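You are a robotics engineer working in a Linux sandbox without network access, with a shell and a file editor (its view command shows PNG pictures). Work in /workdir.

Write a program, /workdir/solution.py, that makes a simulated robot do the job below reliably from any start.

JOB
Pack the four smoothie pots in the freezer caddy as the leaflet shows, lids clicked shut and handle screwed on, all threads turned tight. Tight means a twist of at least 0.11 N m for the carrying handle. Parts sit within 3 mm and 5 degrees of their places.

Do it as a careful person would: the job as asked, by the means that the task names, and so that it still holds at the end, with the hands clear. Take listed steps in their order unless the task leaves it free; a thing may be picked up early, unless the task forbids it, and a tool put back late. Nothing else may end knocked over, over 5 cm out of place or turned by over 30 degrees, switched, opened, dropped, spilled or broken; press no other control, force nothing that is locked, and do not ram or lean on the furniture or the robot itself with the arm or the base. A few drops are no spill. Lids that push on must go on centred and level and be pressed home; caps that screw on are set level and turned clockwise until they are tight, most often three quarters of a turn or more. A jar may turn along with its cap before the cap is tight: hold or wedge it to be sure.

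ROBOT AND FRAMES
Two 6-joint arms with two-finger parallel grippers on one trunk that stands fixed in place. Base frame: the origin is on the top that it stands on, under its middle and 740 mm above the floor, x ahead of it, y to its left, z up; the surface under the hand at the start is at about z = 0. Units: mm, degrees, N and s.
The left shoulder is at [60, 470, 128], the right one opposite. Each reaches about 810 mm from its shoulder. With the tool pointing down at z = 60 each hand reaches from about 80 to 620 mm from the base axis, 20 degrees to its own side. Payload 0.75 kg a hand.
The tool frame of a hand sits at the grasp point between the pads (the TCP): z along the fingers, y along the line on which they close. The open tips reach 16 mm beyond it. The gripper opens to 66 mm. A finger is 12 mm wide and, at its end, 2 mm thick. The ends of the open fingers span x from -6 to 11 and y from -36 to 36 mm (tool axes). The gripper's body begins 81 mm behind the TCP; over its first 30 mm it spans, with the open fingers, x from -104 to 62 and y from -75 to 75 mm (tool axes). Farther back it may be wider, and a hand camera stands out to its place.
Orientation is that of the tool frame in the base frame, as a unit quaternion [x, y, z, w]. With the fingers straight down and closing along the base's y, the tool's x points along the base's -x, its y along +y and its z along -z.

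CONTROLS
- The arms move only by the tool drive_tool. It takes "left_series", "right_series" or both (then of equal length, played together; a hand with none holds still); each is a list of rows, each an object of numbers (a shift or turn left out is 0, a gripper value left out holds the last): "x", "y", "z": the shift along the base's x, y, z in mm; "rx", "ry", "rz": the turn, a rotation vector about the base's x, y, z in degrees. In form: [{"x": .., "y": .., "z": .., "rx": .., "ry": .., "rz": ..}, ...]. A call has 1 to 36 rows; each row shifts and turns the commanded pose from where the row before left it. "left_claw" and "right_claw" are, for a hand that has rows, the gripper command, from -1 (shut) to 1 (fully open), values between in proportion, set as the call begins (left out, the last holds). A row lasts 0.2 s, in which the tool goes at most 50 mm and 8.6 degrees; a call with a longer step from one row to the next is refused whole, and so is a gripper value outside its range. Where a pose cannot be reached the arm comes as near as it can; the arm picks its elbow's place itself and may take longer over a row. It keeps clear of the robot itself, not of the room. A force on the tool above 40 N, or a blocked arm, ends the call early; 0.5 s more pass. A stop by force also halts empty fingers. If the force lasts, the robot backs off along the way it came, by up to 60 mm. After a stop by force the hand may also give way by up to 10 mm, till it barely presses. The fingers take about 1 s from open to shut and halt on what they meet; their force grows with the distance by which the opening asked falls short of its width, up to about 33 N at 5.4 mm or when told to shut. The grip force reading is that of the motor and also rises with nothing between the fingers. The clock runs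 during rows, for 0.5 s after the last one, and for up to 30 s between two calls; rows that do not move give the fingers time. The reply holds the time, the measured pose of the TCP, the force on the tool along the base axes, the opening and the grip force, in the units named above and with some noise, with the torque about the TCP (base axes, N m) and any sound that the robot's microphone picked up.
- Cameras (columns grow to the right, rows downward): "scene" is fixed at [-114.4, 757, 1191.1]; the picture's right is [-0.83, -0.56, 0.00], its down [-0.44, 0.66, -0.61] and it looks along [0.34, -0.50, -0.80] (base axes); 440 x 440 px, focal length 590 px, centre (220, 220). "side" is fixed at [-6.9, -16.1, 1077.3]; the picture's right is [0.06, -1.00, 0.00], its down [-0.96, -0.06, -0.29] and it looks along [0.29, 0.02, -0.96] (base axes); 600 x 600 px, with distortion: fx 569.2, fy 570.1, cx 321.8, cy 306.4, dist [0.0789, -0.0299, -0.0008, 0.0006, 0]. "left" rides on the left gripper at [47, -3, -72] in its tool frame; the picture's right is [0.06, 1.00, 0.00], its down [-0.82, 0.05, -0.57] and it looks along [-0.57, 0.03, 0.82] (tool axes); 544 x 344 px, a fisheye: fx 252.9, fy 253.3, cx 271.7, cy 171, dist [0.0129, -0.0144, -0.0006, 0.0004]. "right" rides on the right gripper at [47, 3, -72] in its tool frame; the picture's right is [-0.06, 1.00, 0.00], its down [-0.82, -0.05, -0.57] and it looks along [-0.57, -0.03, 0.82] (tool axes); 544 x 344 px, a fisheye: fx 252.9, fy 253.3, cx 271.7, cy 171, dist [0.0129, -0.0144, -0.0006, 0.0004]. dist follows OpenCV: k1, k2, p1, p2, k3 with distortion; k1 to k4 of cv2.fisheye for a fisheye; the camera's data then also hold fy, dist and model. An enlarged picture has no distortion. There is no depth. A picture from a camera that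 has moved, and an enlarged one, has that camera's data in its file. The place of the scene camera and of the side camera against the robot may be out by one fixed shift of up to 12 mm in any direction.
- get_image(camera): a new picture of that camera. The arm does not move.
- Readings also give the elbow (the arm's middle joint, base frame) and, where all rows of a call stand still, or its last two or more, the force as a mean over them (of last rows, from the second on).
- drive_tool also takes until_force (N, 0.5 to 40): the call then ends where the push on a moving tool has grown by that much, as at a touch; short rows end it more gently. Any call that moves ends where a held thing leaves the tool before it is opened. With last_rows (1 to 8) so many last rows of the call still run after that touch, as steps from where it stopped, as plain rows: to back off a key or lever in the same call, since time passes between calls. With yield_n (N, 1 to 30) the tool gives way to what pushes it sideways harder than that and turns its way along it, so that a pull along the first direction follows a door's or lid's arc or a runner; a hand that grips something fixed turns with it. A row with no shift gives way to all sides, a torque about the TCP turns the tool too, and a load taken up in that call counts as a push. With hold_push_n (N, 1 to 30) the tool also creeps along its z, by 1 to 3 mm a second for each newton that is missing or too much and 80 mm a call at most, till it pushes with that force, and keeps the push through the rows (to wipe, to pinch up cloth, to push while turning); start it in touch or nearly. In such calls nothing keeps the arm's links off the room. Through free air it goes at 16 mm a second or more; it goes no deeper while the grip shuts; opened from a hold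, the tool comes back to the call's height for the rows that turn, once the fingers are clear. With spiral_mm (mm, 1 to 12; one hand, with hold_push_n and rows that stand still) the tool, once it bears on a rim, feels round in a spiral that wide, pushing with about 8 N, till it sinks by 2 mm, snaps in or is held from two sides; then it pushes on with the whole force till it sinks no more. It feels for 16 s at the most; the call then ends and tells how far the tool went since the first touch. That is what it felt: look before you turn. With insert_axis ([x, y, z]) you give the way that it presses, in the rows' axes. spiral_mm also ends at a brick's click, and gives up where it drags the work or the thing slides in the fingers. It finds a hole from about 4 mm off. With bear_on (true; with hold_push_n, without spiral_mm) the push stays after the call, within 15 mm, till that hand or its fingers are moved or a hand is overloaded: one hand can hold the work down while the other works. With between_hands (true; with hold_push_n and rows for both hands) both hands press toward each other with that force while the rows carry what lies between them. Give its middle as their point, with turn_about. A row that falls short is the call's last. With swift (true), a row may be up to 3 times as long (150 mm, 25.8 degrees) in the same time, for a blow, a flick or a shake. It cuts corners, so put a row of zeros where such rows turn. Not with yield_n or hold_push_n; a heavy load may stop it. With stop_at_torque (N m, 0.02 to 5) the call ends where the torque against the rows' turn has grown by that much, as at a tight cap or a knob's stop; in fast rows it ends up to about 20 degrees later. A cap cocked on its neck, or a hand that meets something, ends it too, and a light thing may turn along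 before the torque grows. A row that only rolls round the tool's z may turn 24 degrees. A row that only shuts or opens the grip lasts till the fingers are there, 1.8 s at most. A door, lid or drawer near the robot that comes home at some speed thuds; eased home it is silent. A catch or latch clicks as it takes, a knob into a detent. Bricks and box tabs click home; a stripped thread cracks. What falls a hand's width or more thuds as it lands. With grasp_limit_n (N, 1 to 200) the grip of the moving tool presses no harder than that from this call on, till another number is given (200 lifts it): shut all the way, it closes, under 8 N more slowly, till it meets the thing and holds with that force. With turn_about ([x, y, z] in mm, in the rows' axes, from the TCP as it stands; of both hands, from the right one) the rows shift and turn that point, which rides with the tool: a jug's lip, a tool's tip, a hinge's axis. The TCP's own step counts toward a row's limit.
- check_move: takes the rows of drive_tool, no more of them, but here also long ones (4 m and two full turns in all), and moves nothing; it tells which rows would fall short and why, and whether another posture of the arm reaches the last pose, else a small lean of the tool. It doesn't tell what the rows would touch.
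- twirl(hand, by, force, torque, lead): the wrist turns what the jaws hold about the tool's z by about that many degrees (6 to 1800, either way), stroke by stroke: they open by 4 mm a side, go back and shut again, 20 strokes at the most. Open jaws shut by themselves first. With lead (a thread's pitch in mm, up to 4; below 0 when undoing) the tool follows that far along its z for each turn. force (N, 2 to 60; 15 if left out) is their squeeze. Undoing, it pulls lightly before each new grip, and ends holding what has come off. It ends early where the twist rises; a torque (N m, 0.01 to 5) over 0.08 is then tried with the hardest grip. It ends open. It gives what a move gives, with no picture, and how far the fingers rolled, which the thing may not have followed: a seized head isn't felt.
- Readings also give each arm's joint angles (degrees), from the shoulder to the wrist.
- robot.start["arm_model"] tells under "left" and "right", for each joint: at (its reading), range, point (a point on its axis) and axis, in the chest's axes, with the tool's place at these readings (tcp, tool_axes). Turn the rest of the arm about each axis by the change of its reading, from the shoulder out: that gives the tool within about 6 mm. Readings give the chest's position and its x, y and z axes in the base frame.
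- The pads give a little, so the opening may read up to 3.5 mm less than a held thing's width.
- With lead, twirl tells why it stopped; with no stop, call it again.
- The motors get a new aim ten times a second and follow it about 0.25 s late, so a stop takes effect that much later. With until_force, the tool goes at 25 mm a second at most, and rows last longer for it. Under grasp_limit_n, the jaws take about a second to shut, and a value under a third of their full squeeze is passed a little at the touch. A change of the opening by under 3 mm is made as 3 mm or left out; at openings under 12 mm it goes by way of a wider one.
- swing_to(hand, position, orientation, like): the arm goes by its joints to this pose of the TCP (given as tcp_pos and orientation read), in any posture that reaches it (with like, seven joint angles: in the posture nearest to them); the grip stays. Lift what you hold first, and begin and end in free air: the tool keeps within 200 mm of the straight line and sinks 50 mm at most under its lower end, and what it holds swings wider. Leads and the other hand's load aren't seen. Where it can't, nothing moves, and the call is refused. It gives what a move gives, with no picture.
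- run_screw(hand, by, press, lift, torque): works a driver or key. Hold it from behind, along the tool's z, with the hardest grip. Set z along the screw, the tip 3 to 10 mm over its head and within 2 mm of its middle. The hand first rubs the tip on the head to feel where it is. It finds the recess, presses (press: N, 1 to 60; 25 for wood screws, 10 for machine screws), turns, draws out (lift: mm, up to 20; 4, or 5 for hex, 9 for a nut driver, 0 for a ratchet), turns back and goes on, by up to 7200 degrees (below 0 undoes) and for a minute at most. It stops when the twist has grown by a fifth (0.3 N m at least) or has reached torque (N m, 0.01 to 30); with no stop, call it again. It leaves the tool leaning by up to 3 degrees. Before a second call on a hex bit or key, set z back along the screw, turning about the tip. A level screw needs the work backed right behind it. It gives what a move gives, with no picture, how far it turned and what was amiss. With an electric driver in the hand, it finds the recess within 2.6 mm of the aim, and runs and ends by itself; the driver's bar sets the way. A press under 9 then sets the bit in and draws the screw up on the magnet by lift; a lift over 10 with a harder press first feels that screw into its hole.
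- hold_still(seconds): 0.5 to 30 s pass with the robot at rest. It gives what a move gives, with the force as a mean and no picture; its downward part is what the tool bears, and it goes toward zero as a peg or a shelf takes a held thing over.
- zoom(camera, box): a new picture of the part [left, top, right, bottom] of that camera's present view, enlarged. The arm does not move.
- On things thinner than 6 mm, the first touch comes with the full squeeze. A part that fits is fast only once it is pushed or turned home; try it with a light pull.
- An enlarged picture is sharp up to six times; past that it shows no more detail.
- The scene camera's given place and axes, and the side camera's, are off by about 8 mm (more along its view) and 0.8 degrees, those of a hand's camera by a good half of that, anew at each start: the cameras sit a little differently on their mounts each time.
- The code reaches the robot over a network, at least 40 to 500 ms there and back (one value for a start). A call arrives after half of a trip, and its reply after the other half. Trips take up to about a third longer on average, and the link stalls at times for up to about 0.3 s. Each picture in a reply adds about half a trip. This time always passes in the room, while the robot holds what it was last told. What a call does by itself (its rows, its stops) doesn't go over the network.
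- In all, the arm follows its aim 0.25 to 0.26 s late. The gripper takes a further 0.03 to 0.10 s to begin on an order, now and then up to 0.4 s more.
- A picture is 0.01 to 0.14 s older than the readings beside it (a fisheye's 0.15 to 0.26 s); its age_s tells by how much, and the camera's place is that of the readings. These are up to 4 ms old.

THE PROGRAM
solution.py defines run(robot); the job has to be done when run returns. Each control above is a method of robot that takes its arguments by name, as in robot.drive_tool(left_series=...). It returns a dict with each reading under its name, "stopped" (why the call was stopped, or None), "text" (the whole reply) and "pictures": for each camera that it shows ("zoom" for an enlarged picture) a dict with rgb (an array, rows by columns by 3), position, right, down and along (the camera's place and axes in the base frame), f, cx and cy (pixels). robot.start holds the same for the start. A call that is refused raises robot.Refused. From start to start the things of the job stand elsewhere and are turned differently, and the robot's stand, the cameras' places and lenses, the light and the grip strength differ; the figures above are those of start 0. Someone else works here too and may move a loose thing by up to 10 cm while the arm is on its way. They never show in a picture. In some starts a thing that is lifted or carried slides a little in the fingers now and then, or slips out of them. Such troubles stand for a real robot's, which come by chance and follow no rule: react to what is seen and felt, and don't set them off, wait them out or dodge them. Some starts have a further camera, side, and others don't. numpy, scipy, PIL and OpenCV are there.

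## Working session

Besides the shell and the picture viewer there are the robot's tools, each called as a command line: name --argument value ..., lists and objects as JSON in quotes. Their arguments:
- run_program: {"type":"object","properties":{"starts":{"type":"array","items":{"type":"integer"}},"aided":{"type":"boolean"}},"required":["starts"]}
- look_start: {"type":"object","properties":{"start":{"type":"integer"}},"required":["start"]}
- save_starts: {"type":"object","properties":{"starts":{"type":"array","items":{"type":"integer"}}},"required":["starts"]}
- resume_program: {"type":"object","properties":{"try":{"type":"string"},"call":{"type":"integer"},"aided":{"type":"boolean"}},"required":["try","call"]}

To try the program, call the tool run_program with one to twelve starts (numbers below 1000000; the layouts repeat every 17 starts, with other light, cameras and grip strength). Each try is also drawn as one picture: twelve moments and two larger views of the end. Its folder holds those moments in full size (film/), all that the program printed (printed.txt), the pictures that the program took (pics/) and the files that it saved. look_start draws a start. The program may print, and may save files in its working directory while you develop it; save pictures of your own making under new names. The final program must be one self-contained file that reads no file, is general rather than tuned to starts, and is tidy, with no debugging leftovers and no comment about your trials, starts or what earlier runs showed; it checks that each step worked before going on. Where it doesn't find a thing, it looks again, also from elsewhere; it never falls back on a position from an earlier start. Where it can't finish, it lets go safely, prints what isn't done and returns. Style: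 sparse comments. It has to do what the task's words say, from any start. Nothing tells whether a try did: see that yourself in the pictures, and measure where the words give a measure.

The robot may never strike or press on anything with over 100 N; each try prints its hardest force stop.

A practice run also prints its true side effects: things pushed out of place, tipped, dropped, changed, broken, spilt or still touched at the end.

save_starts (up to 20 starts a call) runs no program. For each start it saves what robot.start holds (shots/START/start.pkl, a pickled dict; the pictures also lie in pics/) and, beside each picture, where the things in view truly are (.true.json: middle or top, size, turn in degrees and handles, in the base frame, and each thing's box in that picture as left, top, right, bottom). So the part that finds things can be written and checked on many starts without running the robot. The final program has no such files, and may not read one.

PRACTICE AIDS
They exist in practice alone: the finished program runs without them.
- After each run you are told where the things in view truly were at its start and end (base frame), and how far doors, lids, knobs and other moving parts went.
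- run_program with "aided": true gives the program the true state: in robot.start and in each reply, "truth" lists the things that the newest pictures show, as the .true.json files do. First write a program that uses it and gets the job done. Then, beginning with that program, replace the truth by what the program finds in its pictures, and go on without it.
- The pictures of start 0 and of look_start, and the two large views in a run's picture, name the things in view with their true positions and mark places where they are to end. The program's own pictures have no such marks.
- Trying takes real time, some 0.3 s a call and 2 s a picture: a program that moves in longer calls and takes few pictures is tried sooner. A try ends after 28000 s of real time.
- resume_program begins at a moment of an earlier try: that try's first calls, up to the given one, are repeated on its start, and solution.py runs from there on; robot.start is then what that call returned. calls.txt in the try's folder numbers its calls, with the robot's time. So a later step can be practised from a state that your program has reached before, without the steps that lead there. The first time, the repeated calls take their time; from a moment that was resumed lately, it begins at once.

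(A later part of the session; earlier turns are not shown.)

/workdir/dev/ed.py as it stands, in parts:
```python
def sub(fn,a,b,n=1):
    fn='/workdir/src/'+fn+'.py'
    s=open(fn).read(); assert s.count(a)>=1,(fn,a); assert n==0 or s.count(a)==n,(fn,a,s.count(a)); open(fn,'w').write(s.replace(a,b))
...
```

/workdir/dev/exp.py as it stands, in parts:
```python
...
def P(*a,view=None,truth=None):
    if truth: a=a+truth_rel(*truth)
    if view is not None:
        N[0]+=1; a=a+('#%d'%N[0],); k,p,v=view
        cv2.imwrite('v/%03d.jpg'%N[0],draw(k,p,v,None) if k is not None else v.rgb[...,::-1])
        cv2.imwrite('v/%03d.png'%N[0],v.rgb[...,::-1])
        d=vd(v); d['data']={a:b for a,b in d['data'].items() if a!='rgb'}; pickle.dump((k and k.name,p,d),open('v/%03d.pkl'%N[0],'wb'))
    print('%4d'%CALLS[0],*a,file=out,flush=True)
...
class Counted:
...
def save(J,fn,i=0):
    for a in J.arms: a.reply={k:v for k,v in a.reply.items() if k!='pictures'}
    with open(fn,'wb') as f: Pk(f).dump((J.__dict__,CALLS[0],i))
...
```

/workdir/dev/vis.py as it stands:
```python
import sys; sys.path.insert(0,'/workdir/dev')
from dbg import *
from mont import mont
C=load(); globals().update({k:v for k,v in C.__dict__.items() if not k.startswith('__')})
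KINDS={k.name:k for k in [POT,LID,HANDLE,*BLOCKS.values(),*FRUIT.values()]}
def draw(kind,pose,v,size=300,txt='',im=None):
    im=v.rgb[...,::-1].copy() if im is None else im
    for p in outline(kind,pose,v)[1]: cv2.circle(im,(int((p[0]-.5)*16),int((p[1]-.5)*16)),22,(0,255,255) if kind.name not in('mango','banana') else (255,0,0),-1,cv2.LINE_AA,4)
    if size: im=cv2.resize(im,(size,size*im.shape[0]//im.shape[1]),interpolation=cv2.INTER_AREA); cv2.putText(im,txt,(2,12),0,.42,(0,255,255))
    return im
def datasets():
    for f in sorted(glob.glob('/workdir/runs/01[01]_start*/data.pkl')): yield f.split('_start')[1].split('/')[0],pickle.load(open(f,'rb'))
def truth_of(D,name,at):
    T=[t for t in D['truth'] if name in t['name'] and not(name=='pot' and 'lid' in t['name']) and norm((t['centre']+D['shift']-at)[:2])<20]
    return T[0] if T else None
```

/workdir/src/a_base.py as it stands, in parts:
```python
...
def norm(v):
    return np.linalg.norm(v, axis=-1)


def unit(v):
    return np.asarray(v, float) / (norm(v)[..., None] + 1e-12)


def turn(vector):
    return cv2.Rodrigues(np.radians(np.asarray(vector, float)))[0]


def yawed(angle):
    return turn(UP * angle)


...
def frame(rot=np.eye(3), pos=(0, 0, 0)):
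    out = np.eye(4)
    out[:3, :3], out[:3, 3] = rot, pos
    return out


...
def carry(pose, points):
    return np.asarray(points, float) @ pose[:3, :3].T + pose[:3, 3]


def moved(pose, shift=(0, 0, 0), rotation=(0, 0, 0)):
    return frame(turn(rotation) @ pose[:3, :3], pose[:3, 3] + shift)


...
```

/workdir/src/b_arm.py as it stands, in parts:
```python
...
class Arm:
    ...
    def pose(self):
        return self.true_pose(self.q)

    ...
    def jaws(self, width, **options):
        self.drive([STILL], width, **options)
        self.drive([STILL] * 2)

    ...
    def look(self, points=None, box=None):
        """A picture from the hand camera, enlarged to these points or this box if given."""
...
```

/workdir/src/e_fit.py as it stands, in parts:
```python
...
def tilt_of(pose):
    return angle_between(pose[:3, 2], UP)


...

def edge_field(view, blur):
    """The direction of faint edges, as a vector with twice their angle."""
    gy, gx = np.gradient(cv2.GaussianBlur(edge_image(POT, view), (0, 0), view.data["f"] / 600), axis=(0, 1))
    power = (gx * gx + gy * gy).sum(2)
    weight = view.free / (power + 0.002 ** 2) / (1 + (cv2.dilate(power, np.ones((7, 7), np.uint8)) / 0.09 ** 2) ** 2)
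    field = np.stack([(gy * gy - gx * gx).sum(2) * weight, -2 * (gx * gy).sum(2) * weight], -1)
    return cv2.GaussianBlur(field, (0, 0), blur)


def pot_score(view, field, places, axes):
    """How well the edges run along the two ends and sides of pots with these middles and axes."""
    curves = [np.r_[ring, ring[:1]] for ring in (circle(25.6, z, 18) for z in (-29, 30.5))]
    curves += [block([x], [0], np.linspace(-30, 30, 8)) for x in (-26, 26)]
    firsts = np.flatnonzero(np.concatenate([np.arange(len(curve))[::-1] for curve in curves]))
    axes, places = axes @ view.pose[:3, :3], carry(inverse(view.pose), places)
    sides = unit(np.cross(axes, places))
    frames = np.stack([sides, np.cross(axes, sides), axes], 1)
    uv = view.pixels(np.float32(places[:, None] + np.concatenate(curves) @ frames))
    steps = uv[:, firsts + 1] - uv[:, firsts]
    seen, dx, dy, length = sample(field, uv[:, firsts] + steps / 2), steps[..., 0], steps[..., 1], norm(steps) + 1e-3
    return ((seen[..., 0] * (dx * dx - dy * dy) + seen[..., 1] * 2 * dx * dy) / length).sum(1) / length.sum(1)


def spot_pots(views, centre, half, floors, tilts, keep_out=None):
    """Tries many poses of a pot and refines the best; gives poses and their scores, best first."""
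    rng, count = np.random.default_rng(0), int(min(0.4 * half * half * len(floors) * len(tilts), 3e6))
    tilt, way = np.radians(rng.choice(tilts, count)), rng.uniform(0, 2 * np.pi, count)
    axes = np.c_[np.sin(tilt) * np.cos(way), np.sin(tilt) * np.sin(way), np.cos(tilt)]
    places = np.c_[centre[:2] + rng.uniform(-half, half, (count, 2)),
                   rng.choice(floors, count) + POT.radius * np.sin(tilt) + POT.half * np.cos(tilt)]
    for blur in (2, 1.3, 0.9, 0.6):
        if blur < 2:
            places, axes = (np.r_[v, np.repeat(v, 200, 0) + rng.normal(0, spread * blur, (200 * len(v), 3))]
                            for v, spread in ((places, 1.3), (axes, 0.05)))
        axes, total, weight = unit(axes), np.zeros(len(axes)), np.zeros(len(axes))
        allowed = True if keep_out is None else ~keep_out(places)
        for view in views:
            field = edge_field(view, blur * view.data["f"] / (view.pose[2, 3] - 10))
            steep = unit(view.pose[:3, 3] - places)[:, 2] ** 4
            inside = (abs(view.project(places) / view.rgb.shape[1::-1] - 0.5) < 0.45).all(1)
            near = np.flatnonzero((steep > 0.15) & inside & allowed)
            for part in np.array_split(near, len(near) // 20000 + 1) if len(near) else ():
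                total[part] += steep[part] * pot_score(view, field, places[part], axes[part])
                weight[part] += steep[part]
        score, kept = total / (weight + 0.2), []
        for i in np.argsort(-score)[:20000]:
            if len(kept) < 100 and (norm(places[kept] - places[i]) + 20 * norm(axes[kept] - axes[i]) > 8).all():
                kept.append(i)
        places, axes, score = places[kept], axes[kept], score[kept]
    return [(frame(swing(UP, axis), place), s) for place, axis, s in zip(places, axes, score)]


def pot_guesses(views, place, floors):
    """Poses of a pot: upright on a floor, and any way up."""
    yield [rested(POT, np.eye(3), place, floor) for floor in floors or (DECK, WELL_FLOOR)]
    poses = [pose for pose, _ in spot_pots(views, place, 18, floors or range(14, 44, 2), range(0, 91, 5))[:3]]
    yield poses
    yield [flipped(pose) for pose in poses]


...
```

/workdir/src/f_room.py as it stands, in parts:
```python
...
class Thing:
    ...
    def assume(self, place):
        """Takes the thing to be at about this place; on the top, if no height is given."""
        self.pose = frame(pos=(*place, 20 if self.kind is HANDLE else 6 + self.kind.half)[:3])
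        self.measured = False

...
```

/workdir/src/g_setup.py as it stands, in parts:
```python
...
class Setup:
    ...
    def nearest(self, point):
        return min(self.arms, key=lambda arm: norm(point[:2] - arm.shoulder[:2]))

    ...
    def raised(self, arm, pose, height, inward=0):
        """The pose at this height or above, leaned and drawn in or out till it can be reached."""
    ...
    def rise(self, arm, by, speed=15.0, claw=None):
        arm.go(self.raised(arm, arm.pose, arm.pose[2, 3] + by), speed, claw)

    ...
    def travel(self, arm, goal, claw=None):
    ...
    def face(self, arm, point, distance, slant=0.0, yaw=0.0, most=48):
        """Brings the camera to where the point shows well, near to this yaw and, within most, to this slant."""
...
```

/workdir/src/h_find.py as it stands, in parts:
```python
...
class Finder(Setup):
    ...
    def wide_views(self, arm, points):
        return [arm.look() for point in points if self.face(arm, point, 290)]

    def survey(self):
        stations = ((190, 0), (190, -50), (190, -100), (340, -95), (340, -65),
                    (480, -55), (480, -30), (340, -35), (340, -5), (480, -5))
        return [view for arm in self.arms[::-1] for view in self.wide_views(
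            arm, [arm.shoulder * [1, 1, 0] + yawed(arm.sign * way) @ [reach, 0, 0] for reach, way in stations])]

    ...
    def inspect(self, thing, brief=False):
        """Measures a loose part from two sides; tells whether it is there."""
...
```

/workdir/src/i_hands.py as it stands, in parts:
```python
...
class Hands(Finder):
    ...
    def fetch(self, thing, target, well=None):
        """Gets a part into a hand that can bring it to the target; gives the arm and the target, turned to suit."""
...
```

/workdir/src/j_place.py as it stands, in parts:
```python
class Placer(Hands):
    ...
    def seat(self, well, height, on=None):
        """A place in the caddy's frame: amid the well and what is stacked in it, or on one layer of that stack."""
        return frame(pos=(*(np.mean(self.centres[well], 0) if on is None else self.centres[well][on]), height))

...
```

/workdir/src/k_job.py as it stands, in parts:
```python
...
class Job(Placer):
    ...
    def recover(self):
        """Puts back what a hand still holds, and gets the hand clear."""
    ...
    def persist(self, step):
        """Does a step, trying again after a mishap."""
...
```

View /tmp/m.png

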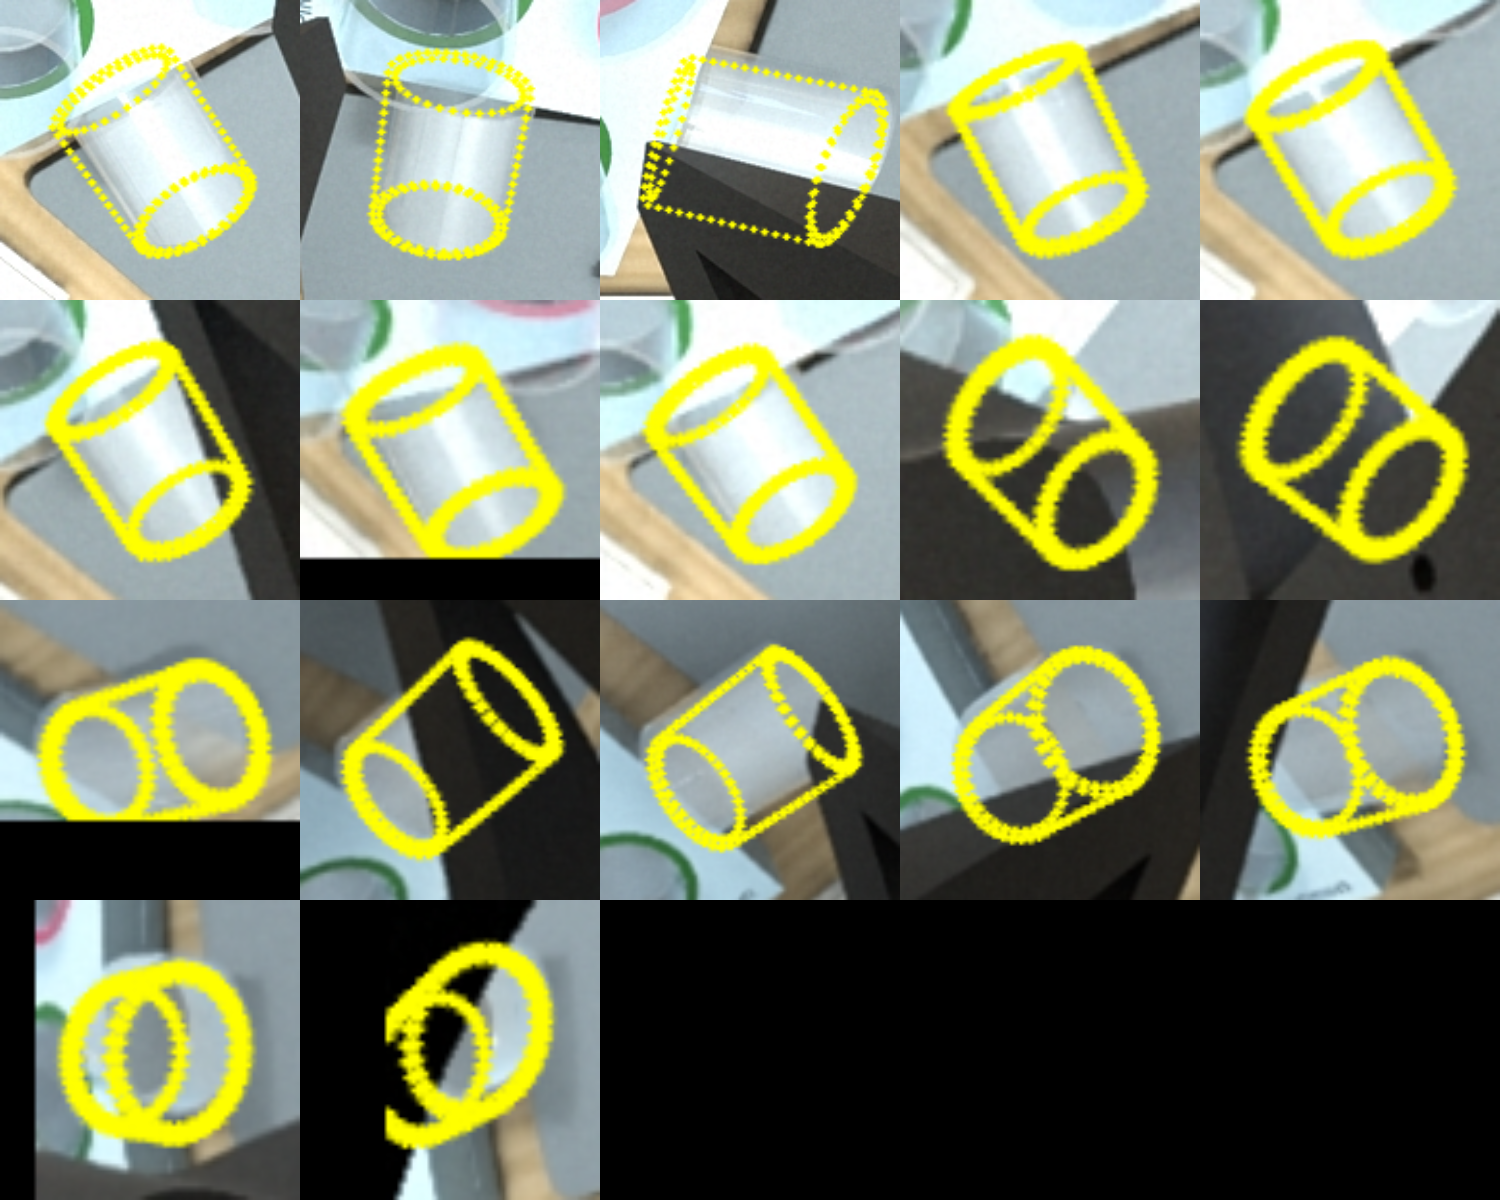

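```bash
cd /workdir; cat > dev/sol_drop.py <<'E'
import sys; sys.path.insert(0,'/workdir/dev')
from exp import *
def pack(views):
    L=[]
    for v in views:
        d=vd(v); d['data']=dict(d['data']); d['data']['rgb']=v.rgb; L.append(d)
    return L
def run(robot):
    J=Job(Counted(robot)); J.persist(J.calibrate); J.persist(J.take_stock)
    room=J.room; rng=np.random.default_rng(int(abs(room.caddy[0,3]*1000))%1000); D=[]
    pots=[t for t in room.things if t.kind is POT]
    for i,t in enumerate(pots):
        try:
            arm,target=J.fetch(t,J.seat('green',45),'green')
            c=room.caddy[:3,3]; start=t.at.copy()
            way=unit((start-c)*[1,1,0]); way=yawed([-35,35,0,70][i]*1.0)@way
            rim=95/abs(room.caddy[:3,:2].T@way).max()
            p=c+way*(rim+[8,14,60,25][i])+UP*[105,105,70,105][i]
            tool=moved(arm.pose,p-carry(arm.pose,t.held[:3,3]))
            tool=frame(turn(np.cross(UP,way)*[0,10,35,20][i]),p)@frame(pos=-p)@tool
            J.travel(arm,J.raised(arm,tool,tool[2,3]))
            last=carry(arm.pose,t.held[:3,3]); arm.load=None; t.held=None; arm.jaws(OPEN); J.rise(arm,40); t.assume(last[:2]); last=last*[1,1,0]
        except Trouble as e:
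            P('TROUBLE',e); J.recover(); continue
        arm=J.nearest(last); out=unit((last-arm.shoulder)*[1,1,0])
        near=J.wide_views(arm,[last+yawed(w)@out*70 for w in (60,180,300)])
        zoomed=[arm.look(box=[110,0,434,300]) for yaw,sl in ((0,5),(70,22),(-70,22)) if J.face(arm,last+UP*30,280,sl,yaw)]
        T=robot.get_image(camera='scene')['truth']
        cad=[x for x in T if 'caddy' in x['name']][0]
        ps=[np.array(x['centre'])-cad['centre']*np.array([1,1,0])+room.caddy[:3,3] for x in T if x['name']=='freezer pot']
        others=[o for o in pots if o is not t]
        me=max(ps,key=lambda q:min(norm((q-o.at)[:2]) for o in others))
        P('DROP',i,last,me)
        D.append(dict(last=last,near=pack(near),zoomed=pack(zoomed),me=me,ps=ps)); save(J,'d%d.pkl'%(len(D)-1),2)
        t.assume(me); ok=J.inspect(t); P('inspect from truth',ok,t.at,tilt_of(t.pose)); D[-1]['pose']=t.pose if ok else None
        if not ok: t.assume(me)
    pickle.dump((D,pack(J.survey()),robot.get_image(camera='scene')['truth']),open('drops.pkl','wb')); save(J,'end.pkl',2)
E
cp dev/sol_drop.py solution.py
```

```text
(no output)
```

run_program --starts '[130,103,104,105,107,109]' --aided true

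```text
start 130: the program ran to its end; ended at 524 s after 283 calls; force stops 0; side effects: none; picture: runs/051_start130/film.png
truly, at the start (base frame, mm): freezer caddy middle [372.0, -41.0, 24.0], turned -95.0 degrees; freezer pot middle [424.0, 225.0, 39.0], turned 117.0 degrees; frozen spinach block middle [290.0, -241.0, 19.0], turned 136.0 degrees; banana chunk middle [431.0, -272.0, 20.0], turned 6.0 degrees; freezer pot middle [413.0, 136.0, 39.0], turned -90.0 degrees; frozen carrot block middle [469.0, -200.0, 19.0], turned 96.0 degrees; mango cube middle [191.0, -218.0, 11.0], turned -92.0 degrees; freezer pot middle [350.0, 220.0, 39.0], turned -90.0 degrees; frozen raspberry block middle [241.0, -326.0, 19.0], turned 109.0 degrees; hulled strawberry middle [324.0, -370.0, 22.0], turned 169.0 degrees; freezer pot middle [323.0, 121.0, 39.0], turned 9.0 degrees; frozen blueberry block middle [481.0, -344.0, 16.0], turned 8.0 degrees; kiwi chunk middle [351.0, -238.0, 17.0], turned -9.0 degrees; pot lid middle [350.0, 310.0, 14.0], turned -90.0 degrees; pot lid middle [249.0, 344.0, 14.0], turned -10.0 degrees; pot lid middle [128.0, 268.0, 6.0], turned 75.0 degrees
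truly, at the end (base frame, mm): freezer caddy middle [372.0, -41.0, 24.0], turned -95.0 degrees; freezer pot middle [501.0, 99.0, 29.0], turned 180.0 degrees; frozen spinach block middle [290.0, -241.0, 19.0], turned 136.0 degrees; banana chunk middle [431.0, -272.0, 20.0], turned 6.0 degrees; freezer pot middle [254.0, 31.0, 31.0], turned -96.0 degrees; frozen carrot block middle [469.0, -200.0, 19.0], turned 96.0 degrees; mango cube middle [191.0, -218.0, 11.0], turned -92.0 degrees; freezer pot middle [366.0, 89.0, 39.0], turned -94.0 degrees; frozen raspberry block middle [241.0, -326.0, 19.0], turned 109.0 degrees; hulled strawberry middle [324.0, -370.0, 22.0], turned 169.0 degrees; freezer pot middle [181.0, -82.0, 27.0], turned 95.0 degrees; frozen blueberry block middle [481.0, -344.0, 16.0], turned 8.0 degrees; kiwi chunk middle [351.0, -238.0, 17.0], turned -9.0 degrees; pot lid middle [350.0, 310.0, 14.0], turned -90.0 degrees; pot lid middle [249.0, 344.0, 14.0], turned -10.0 degrees; pot lid middle [128.0, 268.0, 6.0], turned 75.0 degrees

start 103: the program ran to its end; ended at 572 s after 306 calls; force stops 0; side effects: none; picture: runs/051_start103/film.png
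truly, at the start (base frame, mm): freezer caddy middle [358.0, -32.0, 24.0], turned -88.0 degrees; freezer pot middle [460.0, 249.0, 39.0], turned 92.0 degrees; frozen spinach block middle [342.0, -249.0, 19.0], turned -4.0 degrees; banana chunk middle [237.0, -264.0, 20.0], turned -149.0 degrees; freezer pot middle [417.0, 172.0, 39.0], turned -93.0 degrees; frozen carrot block middle [408.0, -186.0, 19.0], turned -58.0 degrees; mango cube middle [245.0, -214.0, 19.0], turned -138.0 degrees; freezer pot middle [263.0, 214.0, 39.0], turned 47.0 degrees; frozen raspberry block middle [267.0, -329.0, 19.0], turned 127.0 degrees; hulled strawberry middle [350.0, -365.0, 22.0], turned -90.0 degrees; freezer pot middle [350.0, 130.0, 39.0], turned -90.0 degrees; frozen blueberry block middle [428.0, -291.0, 19.0], turned -76.0 degrees; kiwi chunk middle [304.0, -393.0, 17.0], turned -105.0 degrees; pot lid middle [350.0, 310.0, 14.0], turned -90.0 degrees; pot lid middle [208.0, 376.0, 10.0], turned 52.0 degrees; pot lid middle [140.0, 188.0, 6.0], turned -111.0 degrees
truly, at the end (base frame, mm): freezer caddy middle [358.0, -32.0, 24.0], turned -88.0 degrees; freezer pot middle [413.0, 124.0, 39.0], turned 105.0 degrees; frozen spinach block middle [342.0, -249.0, 19.0], turned -4.0 degrees; banana chunk middle [237.0, -264.0, 20.0], turned -149.0 degrees; freezer pot middle [193.0, -94.0, 27.0], turned 130.0 degrees; frozen carrot block middle [408.0, -186.0, 19.0], turned -58.0 degrees; mango cube middle [245.0, -214.0, 19.0], turned -138.0 degrees; freezer pot middle [499.0, 87.0, 32.0], turned -93.0 degrees; frozen raspberry block middle [267.0, -329.0, 19.0], turned 127.0 degrees; hulled strawberry middle [350.0, -365.0, 22.0], turned -90.0 degrees; freezer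 pot middle [338.0, 155.0, 35.0], turned -12.0 degrees; frozen blueberry block middle [428.0, -291.0, 19.0], turned -76.0 degrees; kiwi chunk middle [304.0, -393.0, 17.0], turned -105.0 degrees; pot lid middle [350.0, 310.0, 14.0], turned -90.0 degrees; pot lid middle [208.0, 376.0, 10.0], turned 52.0 degrees; pot lid middle [140.0, 188.0, 6.0], turned -111.0 degrees

start 104: the program ran to its end; ended at 541 s after 283 calls; force stops 0; side effects: none; picture: runs/051_start104/film.png
truly, at the start (base frame, mm): freezer caddy middle [322.0, 50.0, 24.0], turned 5.0 degrees; freezer pot middle [480.0, 345.0, 39.0], turned -22.0 degrees; frozen spinach block middle [426.0, -192.0, 19.0], turned 58.0 degrees; banana chunk middle [327.0, -281.0, 20.0], turned -23.0 degrees; freezer pot middle [275.0, 330.0, 39.0], turned 111.0 degrees; frozen carrot block middle [479.0, -96.0, 17.0], turned -60.0 degrees; mango cube middle [275.0, -115.0, 19.0], turned -90.0 degrees; freezer pot middle [350.0, 320.0, 39.0], turned -90.0 degrees; frozen raspberry block middle [449.0, -258.0, 19.0], turned 100.0 degrees; hulled strawberry middle [374.0, -284.0, 22.0], turned -9.0 degrees; freezer pot middle [350.0, 230.0, 39.0], turned -90.0 degrees; frozen blueberry block middle [241.0, -269.0, 19.0], turned 83.0 degrees; kiwi chunk middle [349.0, -204.0, 17.0], turned -91.0 degrees; pot lid middle [384.0, 403.0, 14.0], turned -109.0 degrees; pot lid middle [231.0, 487.0, 6.0], turned -66.0 degrees; pot lid middle [73.0, 309.0, 6.0], turned -51.0 degrees
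truly, at the end (base frame, mm): freezer caddy middle [322.0, 50.0, 24.0], turned 5.0 degrees; freezer pot middle [484.0, 125.0, 27.0], turned -83.0 degrees; frozen spinach block middle [426.0, -192.0, 19.0], turned 58.0 degrees; banana chunk middle [327.0, -281.0, 20.0], turned -23.0 degrees; freezer pot middle [106.0, -17.0, 27.0], turned 123.0 degrees; frozen carrot block middle [479.0, -96.0, 17.0], turned -60.0 degrees; mango cube middle [275.0, -115.0, 19.0], turned -90.0 degrees; freezer pot middle [235.0, 181.0, 34.0], turned -165.0 degrees; frozen raspberry block middle [449.0, -258.0, 19.0], turned 100.0 degrees; hulled strawberry middle [374.0, -284.0, 22.0], turned -9.0 degrees; freezer pot middle [344.0, 174.0, 37.0], turned -137.0 degrees; frozen blueberry block middle [241.0, -269.0, 19.0], turned 83.0 degrees; kiwi chunk middle [349.0, -204.0, 17.0], turned -91.0 degrees; pot lid middle [384.0, 403.0, 14.0], turned -109.0 degrees; pot lid middle [231.0, 487.0, 6.0], turned -66.0 degrees; pot lid middle [73.0, 309.0, 6.0], turned -51.0 degrees

start 105: the program ran to its end; ended at 560 s after 279 calls; force stops 0; side effects: none; picture: runs/051_start105/film.png
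truly, at the start (base frame, mm): freezer caddy middle [348.0, 46.0, 24.0], turned -90.0 degrees; freezer pot middle [481.0, 326.0, 39.0], turned -93.0 degrees; frozen spinach block middle [423.0, -117.0, 19.0], turned 66.0 degrees; banana chunk middle [337.0, -297.0, 20.0], turned -170.0 degrees; freezer pot middle [440.0, 230.0, 39.0], turned -90.0 degrees; frozen carrot block middle [263.0, -315.0, 18.0], turned -126.0 degrees; mango cube middle [119.0, -86.0, 11.0], turned 70.0 degrees; freezer pot middle [350.0, 320.0, 39.0], turned -90.0 degrees; frozen raspberry block middle [275.0, -190.0, 19.0], turned -90.0 degrees; hulled strawberry middle [218.0, -185.0, 17.0], turned 169.0 degrees; freezer pot middle [350.0, 230.0, 39.0], turned -90.0 degrees; frozen blueberry block middle [417.0, -303.0, 19.0], turned 86.0 degrees; kiwi chunk middle [336.0, -118.0, 17.0], turned 172.0 degrees; pot lid middle [350.0, 410.0, 14.0], turned -90.0 degrees; pot lid middle [240.0, 441.0, 14.0], turned 153.0 degrees; pot lid middle [260.0, 320.0, 14.0], turned -90.0 degrees
truly, at the end (base frame, mm): freezer caddy middle [348.0, 46.0, 24.0], turned -90.0 degrees; freezer pot middle [420.0, 169.0, 36.0], turned -79.0 degrees; frozen spinach block middle [423.0, -117.0, 19.0], turned 66.0 degrees; banana chunk middle [337.0, -297.0, 20.0], turned -170.0 degrees; freezer pot middle [288.0, 196.0, 34.0], turned 178.0 degrees; frozen carrot block middle [263.0, -315.0, 18.0], turned -126.0 degrees; mango cube middle [119.0, -86.0, 11.0], turned 70.0 degrees; freezer pot middle [365.0, 178.0, 33.0], turned -163.0 degrees; frozen raspberry block middle [275.0, -190.0, 19.0], turned -90.0 degrees; hulled strawberry middle [218.0, -185.0, 17.0], turned 169.0 degrees; freezer pot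 middle [132.0, -16.0, 27.0], turned 116.0 degrees; frozen blueberry block middle [417.0, -303.0, 19.0], turned 86.0 degrees; kiwi chunk middle [336.0, -118.0, 17.0], turned 172.0 degrees; pot lid middle [350.0, 410.0, 14.0], turned -90.0 degrees; pot lid middle [240.0, 441.0, 14.0], turned 153.0 degrees; pot lid middle [260.0, 320.0, 14.0], turned -90.0 degrees

start 107: the program ran to its end; ended at 506 s after 283 calls; force stops 0; side effects: none; picture: runs/051_start107/film.png
truly, at the start (base frame, mm): freezer caddy middle [209.0, 8.0, 24.0], turned 178.0 degrees; freezer pot middle [391.0, 246.0, 39.0], turned 144.0 degrees; frozen spinach block middle [382.0, -140.0, 19.0], turned 99.0 degrees; banana chunk middle [313.0, -233.0, 20.0], turned -77.0 degrees; freezer pot middle [374.0, 162.0, 39.0], turned 1.0 degrees; frozen carrot block middle [303.0, -312.0, 19.0], turned -63.0 degrees; mango cube middle [225.0, -165.0, 19.0], turned -90.0 degrees; freezer pot middle [221.0, 383.0, 39.0], turned -179.0 degrees; frozen raspberry block middle [298.0, -170.0, 19.0], turned -32.0 degrees; hulled strawberry middle [243.0, -311.0, 22.0], turned -17.0 degrees; freezer pot middle [300.0, 180.0, 39.0], turned -90.0 degrees; frozen blueberry block middle [401.0, -341.0, 19.0], turned 5.0 degrees; kiwi chunk middle [169.0, -251.0, 14.0], turned 92.0 degrees; pot lid middle [319.0, 368.0, 14.0], turned -118.0 degrees; pot lid middle [55.0, 305.0, 6.0], turned -12.0 degrees; pot lid middle [210.0, 270.0, 14.0], turned -90.0 degrees
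truly, at the end (base frame, mm): freezer caddy middle [209.0, 8.0, 24.0], turned 178.0 degrees; freezer pot middle [207.0, 49.0, 63.0], turned -44.0 degrees; frozen spinach block middle [382.0, -140.0, 19.0], turned 99.0 degrees; banana chunk middle [313.0, -233.0, 20.0], turned -77.0 degrees; freezer pot middle [412.0, 49.0, 27.0], turned -170.0 degrees; frozen carrot block middle [303.0, -312.0, 19.0], turned -63.0 degrees; mango cube middle [225.0, -165.0, 19.0], turned -90.0 degrees; freezer pot middle [221.0, 156.0, 34.0], turned 19.0 degrees; frozen raspberry block middle [298.0, -170.0, 19.0], turned -32.0 degrees; hulled strawberry middle [243.0, -311.0, 22.0], turned -17.0 degrees; freezer pot middle [-5.0, 195.0, 27.0], turned -127.0 degrees; frozen blueberry block middle [401.0, -341.0, 19.0], turned 5.0 degrees; kiwi chunk middle [169.0, -251.0, 14.0], turned 92.0 degrees; pot lid middle [319.0, 368.0, 14.0], turned -118.0 degrees; pot lid middle [55.0, 305.0, 6.0], turned -12.0 degrees; pot lid middle [210.0, 270.0, 14.0], turned -90.0 degrees

start 109: the program ran to its end; ended at 657 s after 336 calls; force stops 0; side effects: none; picture: runs/051_start109/film.png
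truly, at the start (base frame, mm): freezer caddy middle [374.0, -49.0, 24.0], turned -96.0 degrees; freezer pot middle [482.0, 266.0, 39.0], turned 76.0 degrees; frozen spinach block middle [276.0, -387.0, 19.0], turned -90.0 degrees; banana chunk middle [483.0, -399.0, 16.0], turned 131.0 degrees; freezer pot middle [421.0, 147.0, 39.0], turned 100.0 degrees; frozen carrot block middle [478.0, -227.0, 17.0], turned -82.0 degrees; mango cube middle [237.0, -214.0, 19.0], turned -150.0 degrees; freezer pot middle [350.0, 220.0, 39.0], turned -90.0 degrees; frozen raspberry block middle [482.0, -301.0, 16.0], turned 91.0 degrees; hulled strawberry middle [410.0, -324.0, 22.0], turned 51.0 degrees; freezer pot middle [350.0, 130.0, 39.0], turned -90.0 degrees; frozen blueberry block middle [344.0, -289.0, 19.0], turned -167.0 degrees; kiwi chunk middle [395.0, -201.0, 17.0], turned -15.0 degrees; pot lid middle [372.0, 299.0, 14.0], turned 171.0 degrees; pot lid middle [202.0, 330.0, 12.0], turned 85.0 degrees; pot lid middle [202.0, 239.0, 12.0], turned 121.0 degrees
truly, at the end (base frame, mm):
```

```bash
cd /workdir; for d in runs/051_start*; do echo $d; grep -E "DROP|from truth|TROUBLE" $d/out.txt | cut -c1-150; done
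```

```text
runs/051_start103
 118 DROP 0 [376.25  74.99   0.  ] [398.64 121.8   35.  ]
 122 inspect from truth True [397.29 121.75  35.15] 90.16509758297589
 153 DROP 1 [263.44  71.97   0.  ] [354.64 151.8   35.  ]
 157 inspect from truth True [352.78 151.9   35.32] 90.05152912642947
 189 DROP 2 [404.91 124.51   0.  ] [491.64  89.8   32.  ]
 193 inspect from truth True [490.57  91.36  32.85] 75.80646704868042
 251 DROP 3 [230.41  27.05   0.  ] [185.64 -91.2   27.  ]
 256 inspect from truth True [185.43 -93.39  25.96] 90.08546700764958
runs/051_start104
 123 DROP 0 [418.22  98.99   0.  ] [481.1 125.8  27. ]
 127 inspect from truth False [481.1 125.8  27. ] 0.00011459665254114654
 159 DROP 1 [262.4  154.02   0.  ] [232.1 181.8  34. ]
 163 inspect from truth True [233.32 182.36  33.28] 70.13430941773633
 194 DROP 2 [344.77 206.51   0.  ] [341.1 174.8  37. ]
 198 inspect from truth True [341.88 174.85  36.84] 11.960937215717118
 230 DROP 3 [197.65  75.66   0.  ] [103.1 -16.2  27. ]
 235 inspect from truth True [102.85 -14.44  26.36] 90.04528162654043
runs/051_start105
 119 DROP 0 [414.81 149.85   0.  ] [375.98 182.86  35.  ]
 123 inspect from truth True [375.2  183.6   33.72] 67.99835020073209
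 154 DROP 1 [326.52 155.06   0.  ] [283.98 196.86  34.  ]
 158 inspect from truth True [282.68 197.17  33.83] 88.48717379859559
 189 DROP 2 [413.34 197.41   0.  ] [415.98 169.86  36.  ]
 193 inspect from truth True [414.81 170.66  35.94] 13.275921428823159
 224 DROP 3 [223.99  87.21   0.  ] [127.98 -15.14  27.  ]
 229 inspect from truth True [128.33 -14.9   28.19] 89.74374817756075
runs/051_start107
 119 DROP 0 [281.68 109.3    0.  ] [219.99 156.23  34.  ]
 123 inspect from truth True [220.33 156.76  33.54] 89.18427409438962
 155 DROP 1 [213.6  119.28   0.  ] [206.99  50.23  63.  ]
 159 inspect from truth True [206.94  50.49  62.14] 90.25815755486319
 190 DROP 2 [350.84 143.4    0.  ] [411.99  50.23  27.  ]
 194 inspect from truth True [411.74  51.78  27.54] 89.87963159946675
 228 DROP 3 [ 98.53 123.73   0.  ] [ -5.01 196.23  27.  ]
 232 inspect from truth True [ -4.53 196.57  26.27] 89.94353901531278
runs/051_start109
 115 DROP 0 [427.29  50.56   0.  ] [430.43  81.95  34.  ]
 119 inspect from truth True [431.97  81.33  33.82] 69.01696157812826
 148 DROP 1 [282.96  67.51   0.  ] [ 168.43 -363.05   27.  ]
 153 inspect from truth True [ 168.16 -363.44   26.89] 90.13261494718101
 187 DROP 2 [429.31 101.94   0.  ] [474.43  78.95  32.  ]
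 191 inspect from truth True [476.1   76.82  31.25] 74.97300525677782
 283 TROUBLE the pot is no longer where it was
runs/051_start130
 119 DROP 0 [465.84  55.4    0.  ] [501.9   99.27  29.  ]
 123 inspect from truth True [501.41 100.1   26.79] 89.88584344679651
 156 DROP 1 [271.96  35.78   0.  ] [180.9   -7.73  27.  ]
 161 inspect from truth True [180.64  -9.58  25.79] 90.10015683813181
 193 DROP 2 [360.49 116.16   0.  ] [366.9   89.27  39.  ]
 197 inspect from truth True [366.26  88.8   38.27] 0.0006777720687160368
 228 DROP 3 [262.38  31.6    0.  ] [254.9   31.27  31.  ]
 232 inspect from truth True [254.13  30.46  31.29] 0.0006389307934028876
```

```bash
cd /workdir/dev; python - <<'E'
s=open('potb.py').read()
s=s.replace("""J=st((51,s),'end'); cad=[x for x in T if 'caddy' in x['name']][0]
        ps=[np.array(x['centre'])-cad['centre']*np.array([1,1,0])+J.room.caddy[:3,3] for x in T if x['name']=='freezer pot']""","""J=st((51,s),'end'); ps=D[-1]['ps']""").replace("'NP',4","'NP',2")
open('potb.py','w').write(s)
E
cat > /tmp/t2.py <<'E'
import sys; sys.path.insert(0,'/workdir/dev')
from potb import *
bench(base,('near',))
old=C.edge_field
def hp(view,blur):
    f=old(view,blur); return f-cv2.GaussianBlur(f,(0,0),4.5*view.data['f']/(view.pose[2,3]-10))
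C.edge_field=hp
bench(base,('near',))
E
export OMP_NUM_THREADS=1 OPENBLAS_NUM_THREADS=1; time python /tmp/t2.py; sed -n 100,217p ../src/a_base.py
```

```text
near 22 first 19 top3 20 top6 21 time 8
   103.0:1(0.34)/0.38 103.1:0(0.42)/0.35 103.2:0(0.40)/0.34 103.3:0(0.43)/0.34 104.0:0(0.56)/0.36 104.1:0(0.47)/0.39 104.2:0(0.54)/0.41 104.3:0(0.42)/0.39 105.0:0(0.44)/0.37 105.1:0(0.45)/0.33 105.2:0(0.59)/0.29 105.3:0(0.37)/0.35 107.0:0(0.51)/0.38 107.2:0(0.49)/0.45 107.3:0(0.46)/0.41 109.0:0(0.40)/0.38 109.2:5(0.26)/0.35 130.0:0(0.45)/0.35 130.1:0(0.48)/0.44 130.2:0(0.54)/0.36 130.3:0(0.65)/0.41 0.0:99(0.00)/0.44
near 22 first 18 top3 20 top6 20 time 8
   103.0:1(0.19)/0.19 103.1:0(0.26)/0.21 103.2:0(0.26)/0.18 103.3:0(0.26)/0.21 104.0:0(0.30)/0.20 104.1:0(0.29)/0.24 104.2:0(0.30)/0.20 104.3:0(0.24)/0.20 105.0:0(0.26)/0.20 105.1:0(0.26)/0.21 105.2:0(0.30)/0.20 105.3:6(0.19)/0.24 107.0:0(0.26)/0.20 107.2:0(0.25)/0.20 107.3:0(0.24)/0.22 109.0:0(0.25)/0.20 109.2:1(0.18)/0.19 130.0:0(0.28)/0.17 130.1:0(0.27)/0.23 130.2:0(0.27)/0.17 130.3:0(0.30)/0.22 0.0:10(0.16)/0.21
    return u @ v


def circle(radius, z=0.0, count=48):
    a = np.arange(count) * 2 * np.pi / count
    return np.c_[radius * np.cos(a), radius * np.sin(a), np.full(count, float(z))]


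def block(xs, ys, zs):
    return np.array([[x, y, z] for x in xs for y in ys for z in zs], float)


def finger_points(width, side):
    """Corners of one finger in the tool frame."""
    rings = [(TIP, 6, 0, 1.5), (-26, 23, 3, 25), (-53, 35, 5, 26), (-81, 25, 5, 26)]
    return np.array([[x * half, side * (width / 2 + y), z]
                     for z, half, *ys in rings for x in (-1, 1) for y in ys])


@lru_cache
def finger_end(width, side):
    """Points over the tapered end of one finger, more exactly."""
    return np.array([[x * half, side * (width / 2 + y), TIP - d] for d in range(43)
                     for half, y in ((6 + 0.405 * d, 0), (5, 2 + TAPER * d)) for x in (-1, 0, 1)])


# ---------------------------------------------------------------- pictures

def chroma(rgb):
    """Log of red and of blue over green: shade leaves them nearly alone."""
    levels = np.log(rgb.astype(np.float32) + 8)
    return np.stack([levels[..., 0] - levels[..., 1], levels[..., 2] - levels[..., 1]], -1)


class View:
    """A picture with its camera's pose in the base frame."""

    def __init__(self, picture, pose, tool=None, width=OPEN):
        self.data, self.pose, self.tool, self.width = picture, pose, tool, width
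        self.rgb, self.cast, self.weighted = picture.get("rgb"), np.zeros(2), {}

    @cached_property
    def tones(self):
        """Chroma without the camera's colour cast, and a little of the brightness."""
        brightness = np.log(self.rgb[..., 1:2].astype(np.float32) + 8)
        return np.concatenate([chroma(self.rgb) - self.cast, 0.3 * brightness], -1).astype(np.float32)

    def pixels(self, local):
        d = self.data
        r = norm(local[..., :2]) + 1e-9
        if d.get("model") == "fisheye":
            a = np.minimum(np.arctan2(r, local[..., 2]), 1.5)
            scale = a * (1 + sum(k * a ** (2 * i + 2) for i, k in enumerate(d["dist"]))) / r
        else:
            scale = 1 / np.maximum(local[..., 2], 1e-3)
        return local[..., :2] * scale[..., None] * [d["f"], d.get("fy", d["f"])] + [d["cx"], d["cy"]]

    def project(self, points):
        return self.pixels(carry(inverse(self.pose), points))

    def rays(self, uv):
        """Directions in the camera's frame; for enlarged pictures."""
        xy = (np.asarray(uv, float) - [self.data["cx"], self.data["cy"]]) / self.data["f"]
        return np.concatenate([xy, np.ones_like(xy[..., :1])], -1)

    @cached_property
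    def free(self):
        """1 where the picture shows the scene, 0 on the fingers and outside the lens."""
        mask = np.ones(self.rgb.shape[:2], np.uint8)
        if self.data.get("model") == "fisheye":
            v, u = np.indices(mask.shape)
            mask[np.hypot(u - self.data["cx"], v - self.data["cy"]) > self.data["f"] * 1.02] = 0
        for side in (-1, 1):
            corners = finger_points(self.width, side)[:12]
            t = np.linspace(0, 1, 6)[:, None, None]
            edges = np.concatenate([corners[a:a + 4] * (1 - t) + corners[a + 4:a + 8] * t for a in (0, 4)])
            uv = np.clip(self.project(carry(self.tool, edges.reshape(-1, 3))), -4000, 4000)
            cv2.fillConvexPoly(mask, cv2.convexHull(uv.round().astype(np.int32)), 0)
        return cv2.erode(mask, np.ones((3, 3), np.uint8), iterations=int(1 + self.data["f"] / 120)).astype(np.float32)


def sample(image, uv):
    uv = (np.clip(uv, -1e4, 1e4) - 0.5).astype(np.float32)
    return cv2.remap(image, uv[..., 0], uv[..., 1], cv2.INTER_LINEAR)


def ground(centre, half, step, z):
    """A square grid of points on a level plane."""
    g = np.arange(-half, half + step / 2, step)
    x, y = np.meshgrid(centre[0] + g, centre[1] + g, indexing="ij")
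    return np.stack([x, y, np.full_like(x, z)], -1)


def outward(view, points, tangents, outs):
    """Pixels of contour points, and the picture's normals there."""
    uv = view.project(points)
    along = view.project(points + 0.1 * tangents) - uv
    normals = unit(np.c_[along[:, 1], -along[:, 0]])
    return uv, normals * np.sign(((view.project(points + 0.1 * outs) - uv) * normals).sum(1))[:, None]


def slopes(image, free, uv, normals, reach, blur=0.9):
    """Along each normal: how fast a grey image falls, or a colour image changes."""
    steps = np.arange(-reach - 2, reach + 2.01, 0.5)
    lines = uv[:, None] + steps[None, :, None] * normals[:, None]
    fall = -2 * ndimage.gaussian_filter1d(sample(image, lines), 2 * blur, axis=1, order=1, mode="nearest")
    if fall.ndim == 3:
        fall = norm(fall)
    return steps, fall * (ndimage.minimum_filter1d(sample(free, lines), 9, axis=1) > 0.99)


def find_edges(image, free, uv, normals, reach, floor, blur=0.9):
    """Follows each normal to the best edge nearby; gives the points and which are sound."""
    steps, fall = slopes(image, free, uv, normals, reach, blur)
    best = np.argmax((fall * np.exp(-0.5 * (steps / reach) ** 2))[:, 4:-4], 1) + 4
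    before, at, after = (fall[np.arange(len(uv)), best + i] for i in (-1, 0, 1))
    offset = steps[best] + np.clip(0.25 * (after - before) / np.maximum(2 * at - before - after, 1e-9), -1, 1)
    return uv + offset[:, None] * normals, (at > floor) & (before > 0) & (after > 0)
real	2m28.462s
user	4m37.626s
sys	0m10.404s
```

```bash
cd /workdir/dev; cp -r ../src ../src_bak4; python - <<'E'
from ed import *
sub('e_fit','''    """The direction of faint edges, as a vector with twice their angle."""''','''    """The direction of faint edges, as a vector with twice their angle, and where the scene shows."""''') if False else None
E
cat ed.py; cat > /tmp/t3.py <<'E'
import sys; sys.path.insert(0,'/workdir/dev')
from potb import *
import inspect
src=open('/workdir/src/e_fit.py').read()
a=src.index('def edge_field'); b=src.index('def pot_guesses')
code=src[a:b]
code=code.replace("    return cv2.GaussianBlur(field, (0, 0), blur)","    wide = cv2.GaussianBlur(field, (0, 0), 4.5 * view.data['f'] / (view.pose[2, 3] - 10))\n    return np.dstack([cv2.GaussianBlur(field, (0, 0), blur) - HP * wide, view.free])")
code=code.replace("    return ((seen[..., 0] * (dx * dx - dy * dy) + seen[..., 1] * 2 * dx * dy) / length).sum(1) / length.sum(1)",
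"    along = (seen[..., 0] * (dx * dx - dy * dy) + seen[..., 1] * 2 * dx * dy) / length\n    return along.sum(1) / length.sum(1), (seen[..., 2] * length).sum(1) / length.sum(1)")
code=code.replace("""                total[part] += steep[part] * pot_score(view, field, places[part], axes[part])
                weight[part] += steep[part]""","""                score, shown = pot_score(view, field, places[part], axes[part])
                total[part] += steep[part] * score * shown
                weight[part] += steep[part] * shown ** 2""")
exec(code,C.__dict__)
C.HP=0.5
bench(base,('near',))
bench(base,('zoomed',))
E
export OMP_NUM_THREADS=1 OPENBLAS_NUM_THREADS=1; time python /tmp/t3.py
```

```text
def sub(fn,a,b,n=1):
    fn='/workdir/src/'+fn+'.py'
    s=open(fn).read(); assert s.count(a)>=1,(fn,a); assert n==0 or s.count(a)==n,(fn,a,s.count(a)); open(fn,'w').write(s.replace(a,b))
def between(fn,a,b,new):
    """replace from the start of a up to (not including) b"""
    fn='/workdir/src/'+fn+'.py'
    s=open(fn).read(); assert s.count(a)==1,(fn,a,s.count(a)); i=s.index(a); j=len(s) if b is None else s.index(b,i+1); open(fn,'w').write(s[:i]+new+s[j:])
near 22 first 20 top3 21 top6 21 time 9
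   103.0:1(0.27)/0.29 103.1:0(0.38)/0.27 103.2:0(0.36)/0.25 103.3:0(0.46)/0.26 104.0:0(0.43)/0.27 104.1:0(0.39)/0.30 104.2:0(0.42)/0.28 104.3:0(0.41)/0.29 105.0:0(0.33)/0.28 105.1:0(0.35)/0.25 105.2:0(0.44)/0.29 105.3:0(0.43)/0.28 107.0:0(0.39)/0.28 107.2:0(0.42)/0.33 107.3:0(0.35)/0.29 109.0:0(0.33)/0.29 109.2:0(0.27)/0.26 130.0:0(0.37)/0.24 130.1:0(0.45)/0.36 130.2:0(0.41)/0.30 130.3:0(0.46)/0.31 0.0:8(0.22)/0.29
zoomed 21 first 20 top3 20 top6 21 time 9
   103.0:0(0.33)/0.26 103.1:0(0.37)/0.22 103.2:0(0.37)/0.25 103.3:0(0.48)/0.22 104.0:0(0.41)/0.21 104.1:0(0.45)/0.21 104.2:0(0.42)/0.23 104.3:0(0.46)/0.23 105.0:0(0.30)/0.23 105.1:0(0.41)/0.24 105.2:0(0.43)/0.23 105.3:0(0.42)/0.22 107.0:0(0.37)/0.24 107.2:0(0.47)/0.34 107.3:0(0.43)/0.25 109.0:0(0.30)/0.25 109.2:3(0.20)/0.22 130.0:0(0.38)/0.26 130.1:0(0.47)/0.28 130.2:0(0.41)/0.31 130.3:0(0.47)/0.24
real	2m42.479s
user	5m1.670s
sys	0m11.008s
```

```bash
cd /workdir/dev; python - <<'E'
from ed import *
sub('e_fit','''    """The direction of faint edges, as a vector with twice their angle."""''','''    """The direction of faint edges, as a vector with twice their angle, less the wood's grain; blur is in mm."""
    scale = view.data["f"] / (view.pose[2, 3] - 10)''')
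sub('e_fit','''    return cv2.GaussianBlur(field, (0, 0), blur)
''','''    fine, grain = (cv2.GaussianBlur(field, (0, 0), mm * scale) for mm in (blur, 4.5))
    return np.dstack([fine - 0.5 * grain, view.free])
''')
sub('e_fit','''run along the two ends and sides of pots with these middles and axes."""''','''run along the ends and sides of pots with these middles and axes, and how much shows."""''')
sub('e_fit',"""    return ((seen[..., 0] * (dx * dx - dy * dy) + seen[..., 1] * 2 * dx * dy) / length).sum(1) / length.sum(1)""",
"""    along = (seen[..., 0] * (dx * dx - dy * dy) + seen[..., 1] * 2 * dx * dy) / length
    return along.sum(1) / length.sum(1), (seen[..., 2] * length).sum(1) / length.sum(1)""")
sub('e_fit',"""edge_field(view, blur * view.data["f"] / (view.pose[2, 3] - 10))""","edge_field(view, blur)")
sub('e_fit',"""                total[part] += steep[part] * pot_score(view, field, places[part], axes[part])
                weight[part] += steep[part]""","""                score, shown = pot_score(view, field, places[part], axes[part])
                total[part] += steep[part] * shown * score
                weight[part] += steep[part] * shown ** 2""")
E
grep -B6 "from truth False" ../runs/051_start104/out.txt | cut -c1-150; grep -B14 -A3 "TROUBLE" ../runs/051_start109/out.txt | cut -c1-170
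```

```text
  98   above 0.92 [-0.04  0.07  0.27 -0.1   0.08 -0.32] #10
 103   gripped [ 0.62  0.56 -0.76 -0.14 -0.17  0.04] w 52.2 [ 15.41  21.29  92.67   3.1   65.78 -19.8 ]
 104   reference 0.83 [-0.39  0.13 -0.21  0.16 -0.11  0.04] #11
 123 DROP 0 [418.22  98.99   0.  ] [481.1 125.8  27. ]
 125   inspect pot 0.56 [481.3  126.24  27.91] tilt 89.8 #12
 127   inspect pot 0.46 [481.18 126.15  28.78] tilt 89.7 #13
 127 inspect from truth False [481.1 125.8  27. ] 0.00011459665254114654
 232   reference 0.61 [ 0.21  0.18  0.41 -0.24  0.16 -0.15] #32
 237   in hand 0.53 w 52.0 [-0.43 -0.   -0.17 -0.21 -1.14 -0.24] #33
 239   set down [ 0.6  -0.26 -0.7  -0.62 -0.16  0.02] [68.38 30.74 85.61 30.48 90.49 41.1 ]
 245   inspect pot 0.65 [103.61  70.36  29.98] tilt 179.6 #34
 249   inspect pot 0.5 [103.6   70.28  29.96] tilt 179.6 #35
 255 search pot on_top [(array([103.,  72.]), 1.18), (array([105.,  71.,  31.]), np.float64(0.62)), (array([103.,  55.,  52.]), np.float64(0.3)), (array([-71.,  74.,  40.
 259   inspect pot 0.54 [103.47  70.23  28.46] tilt 0.6 #36
 263   inspect pot 0.46 [103.32  69.37  30.44] tilt 178.1 #37
 267   inspect pot 0.54 [103.34  70.57  28.69] tilt 0.5 #38
 271   inspect pot 0.49 [103.33  69.84  30.75] tilt 178.5 #39
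 275   inspect pot 0.6 [102.95  70.56  30.18] tilt 179.6 #40
 279   inspect pot 0.62 [103.17  70.55  30.9 ] tilt 179.4 #41
 279 plan pot direct inf False relay 19.95525558306562 ('right', -120, array([ 140.  , -140.  ,   36.78]), np.float64(65.00000000005343))
 283   above 0.37 [-1.26 -2.87  1.84  0.21  0.19  0.24] #42
 283 TROUBLE the pot is no longer where it was
```

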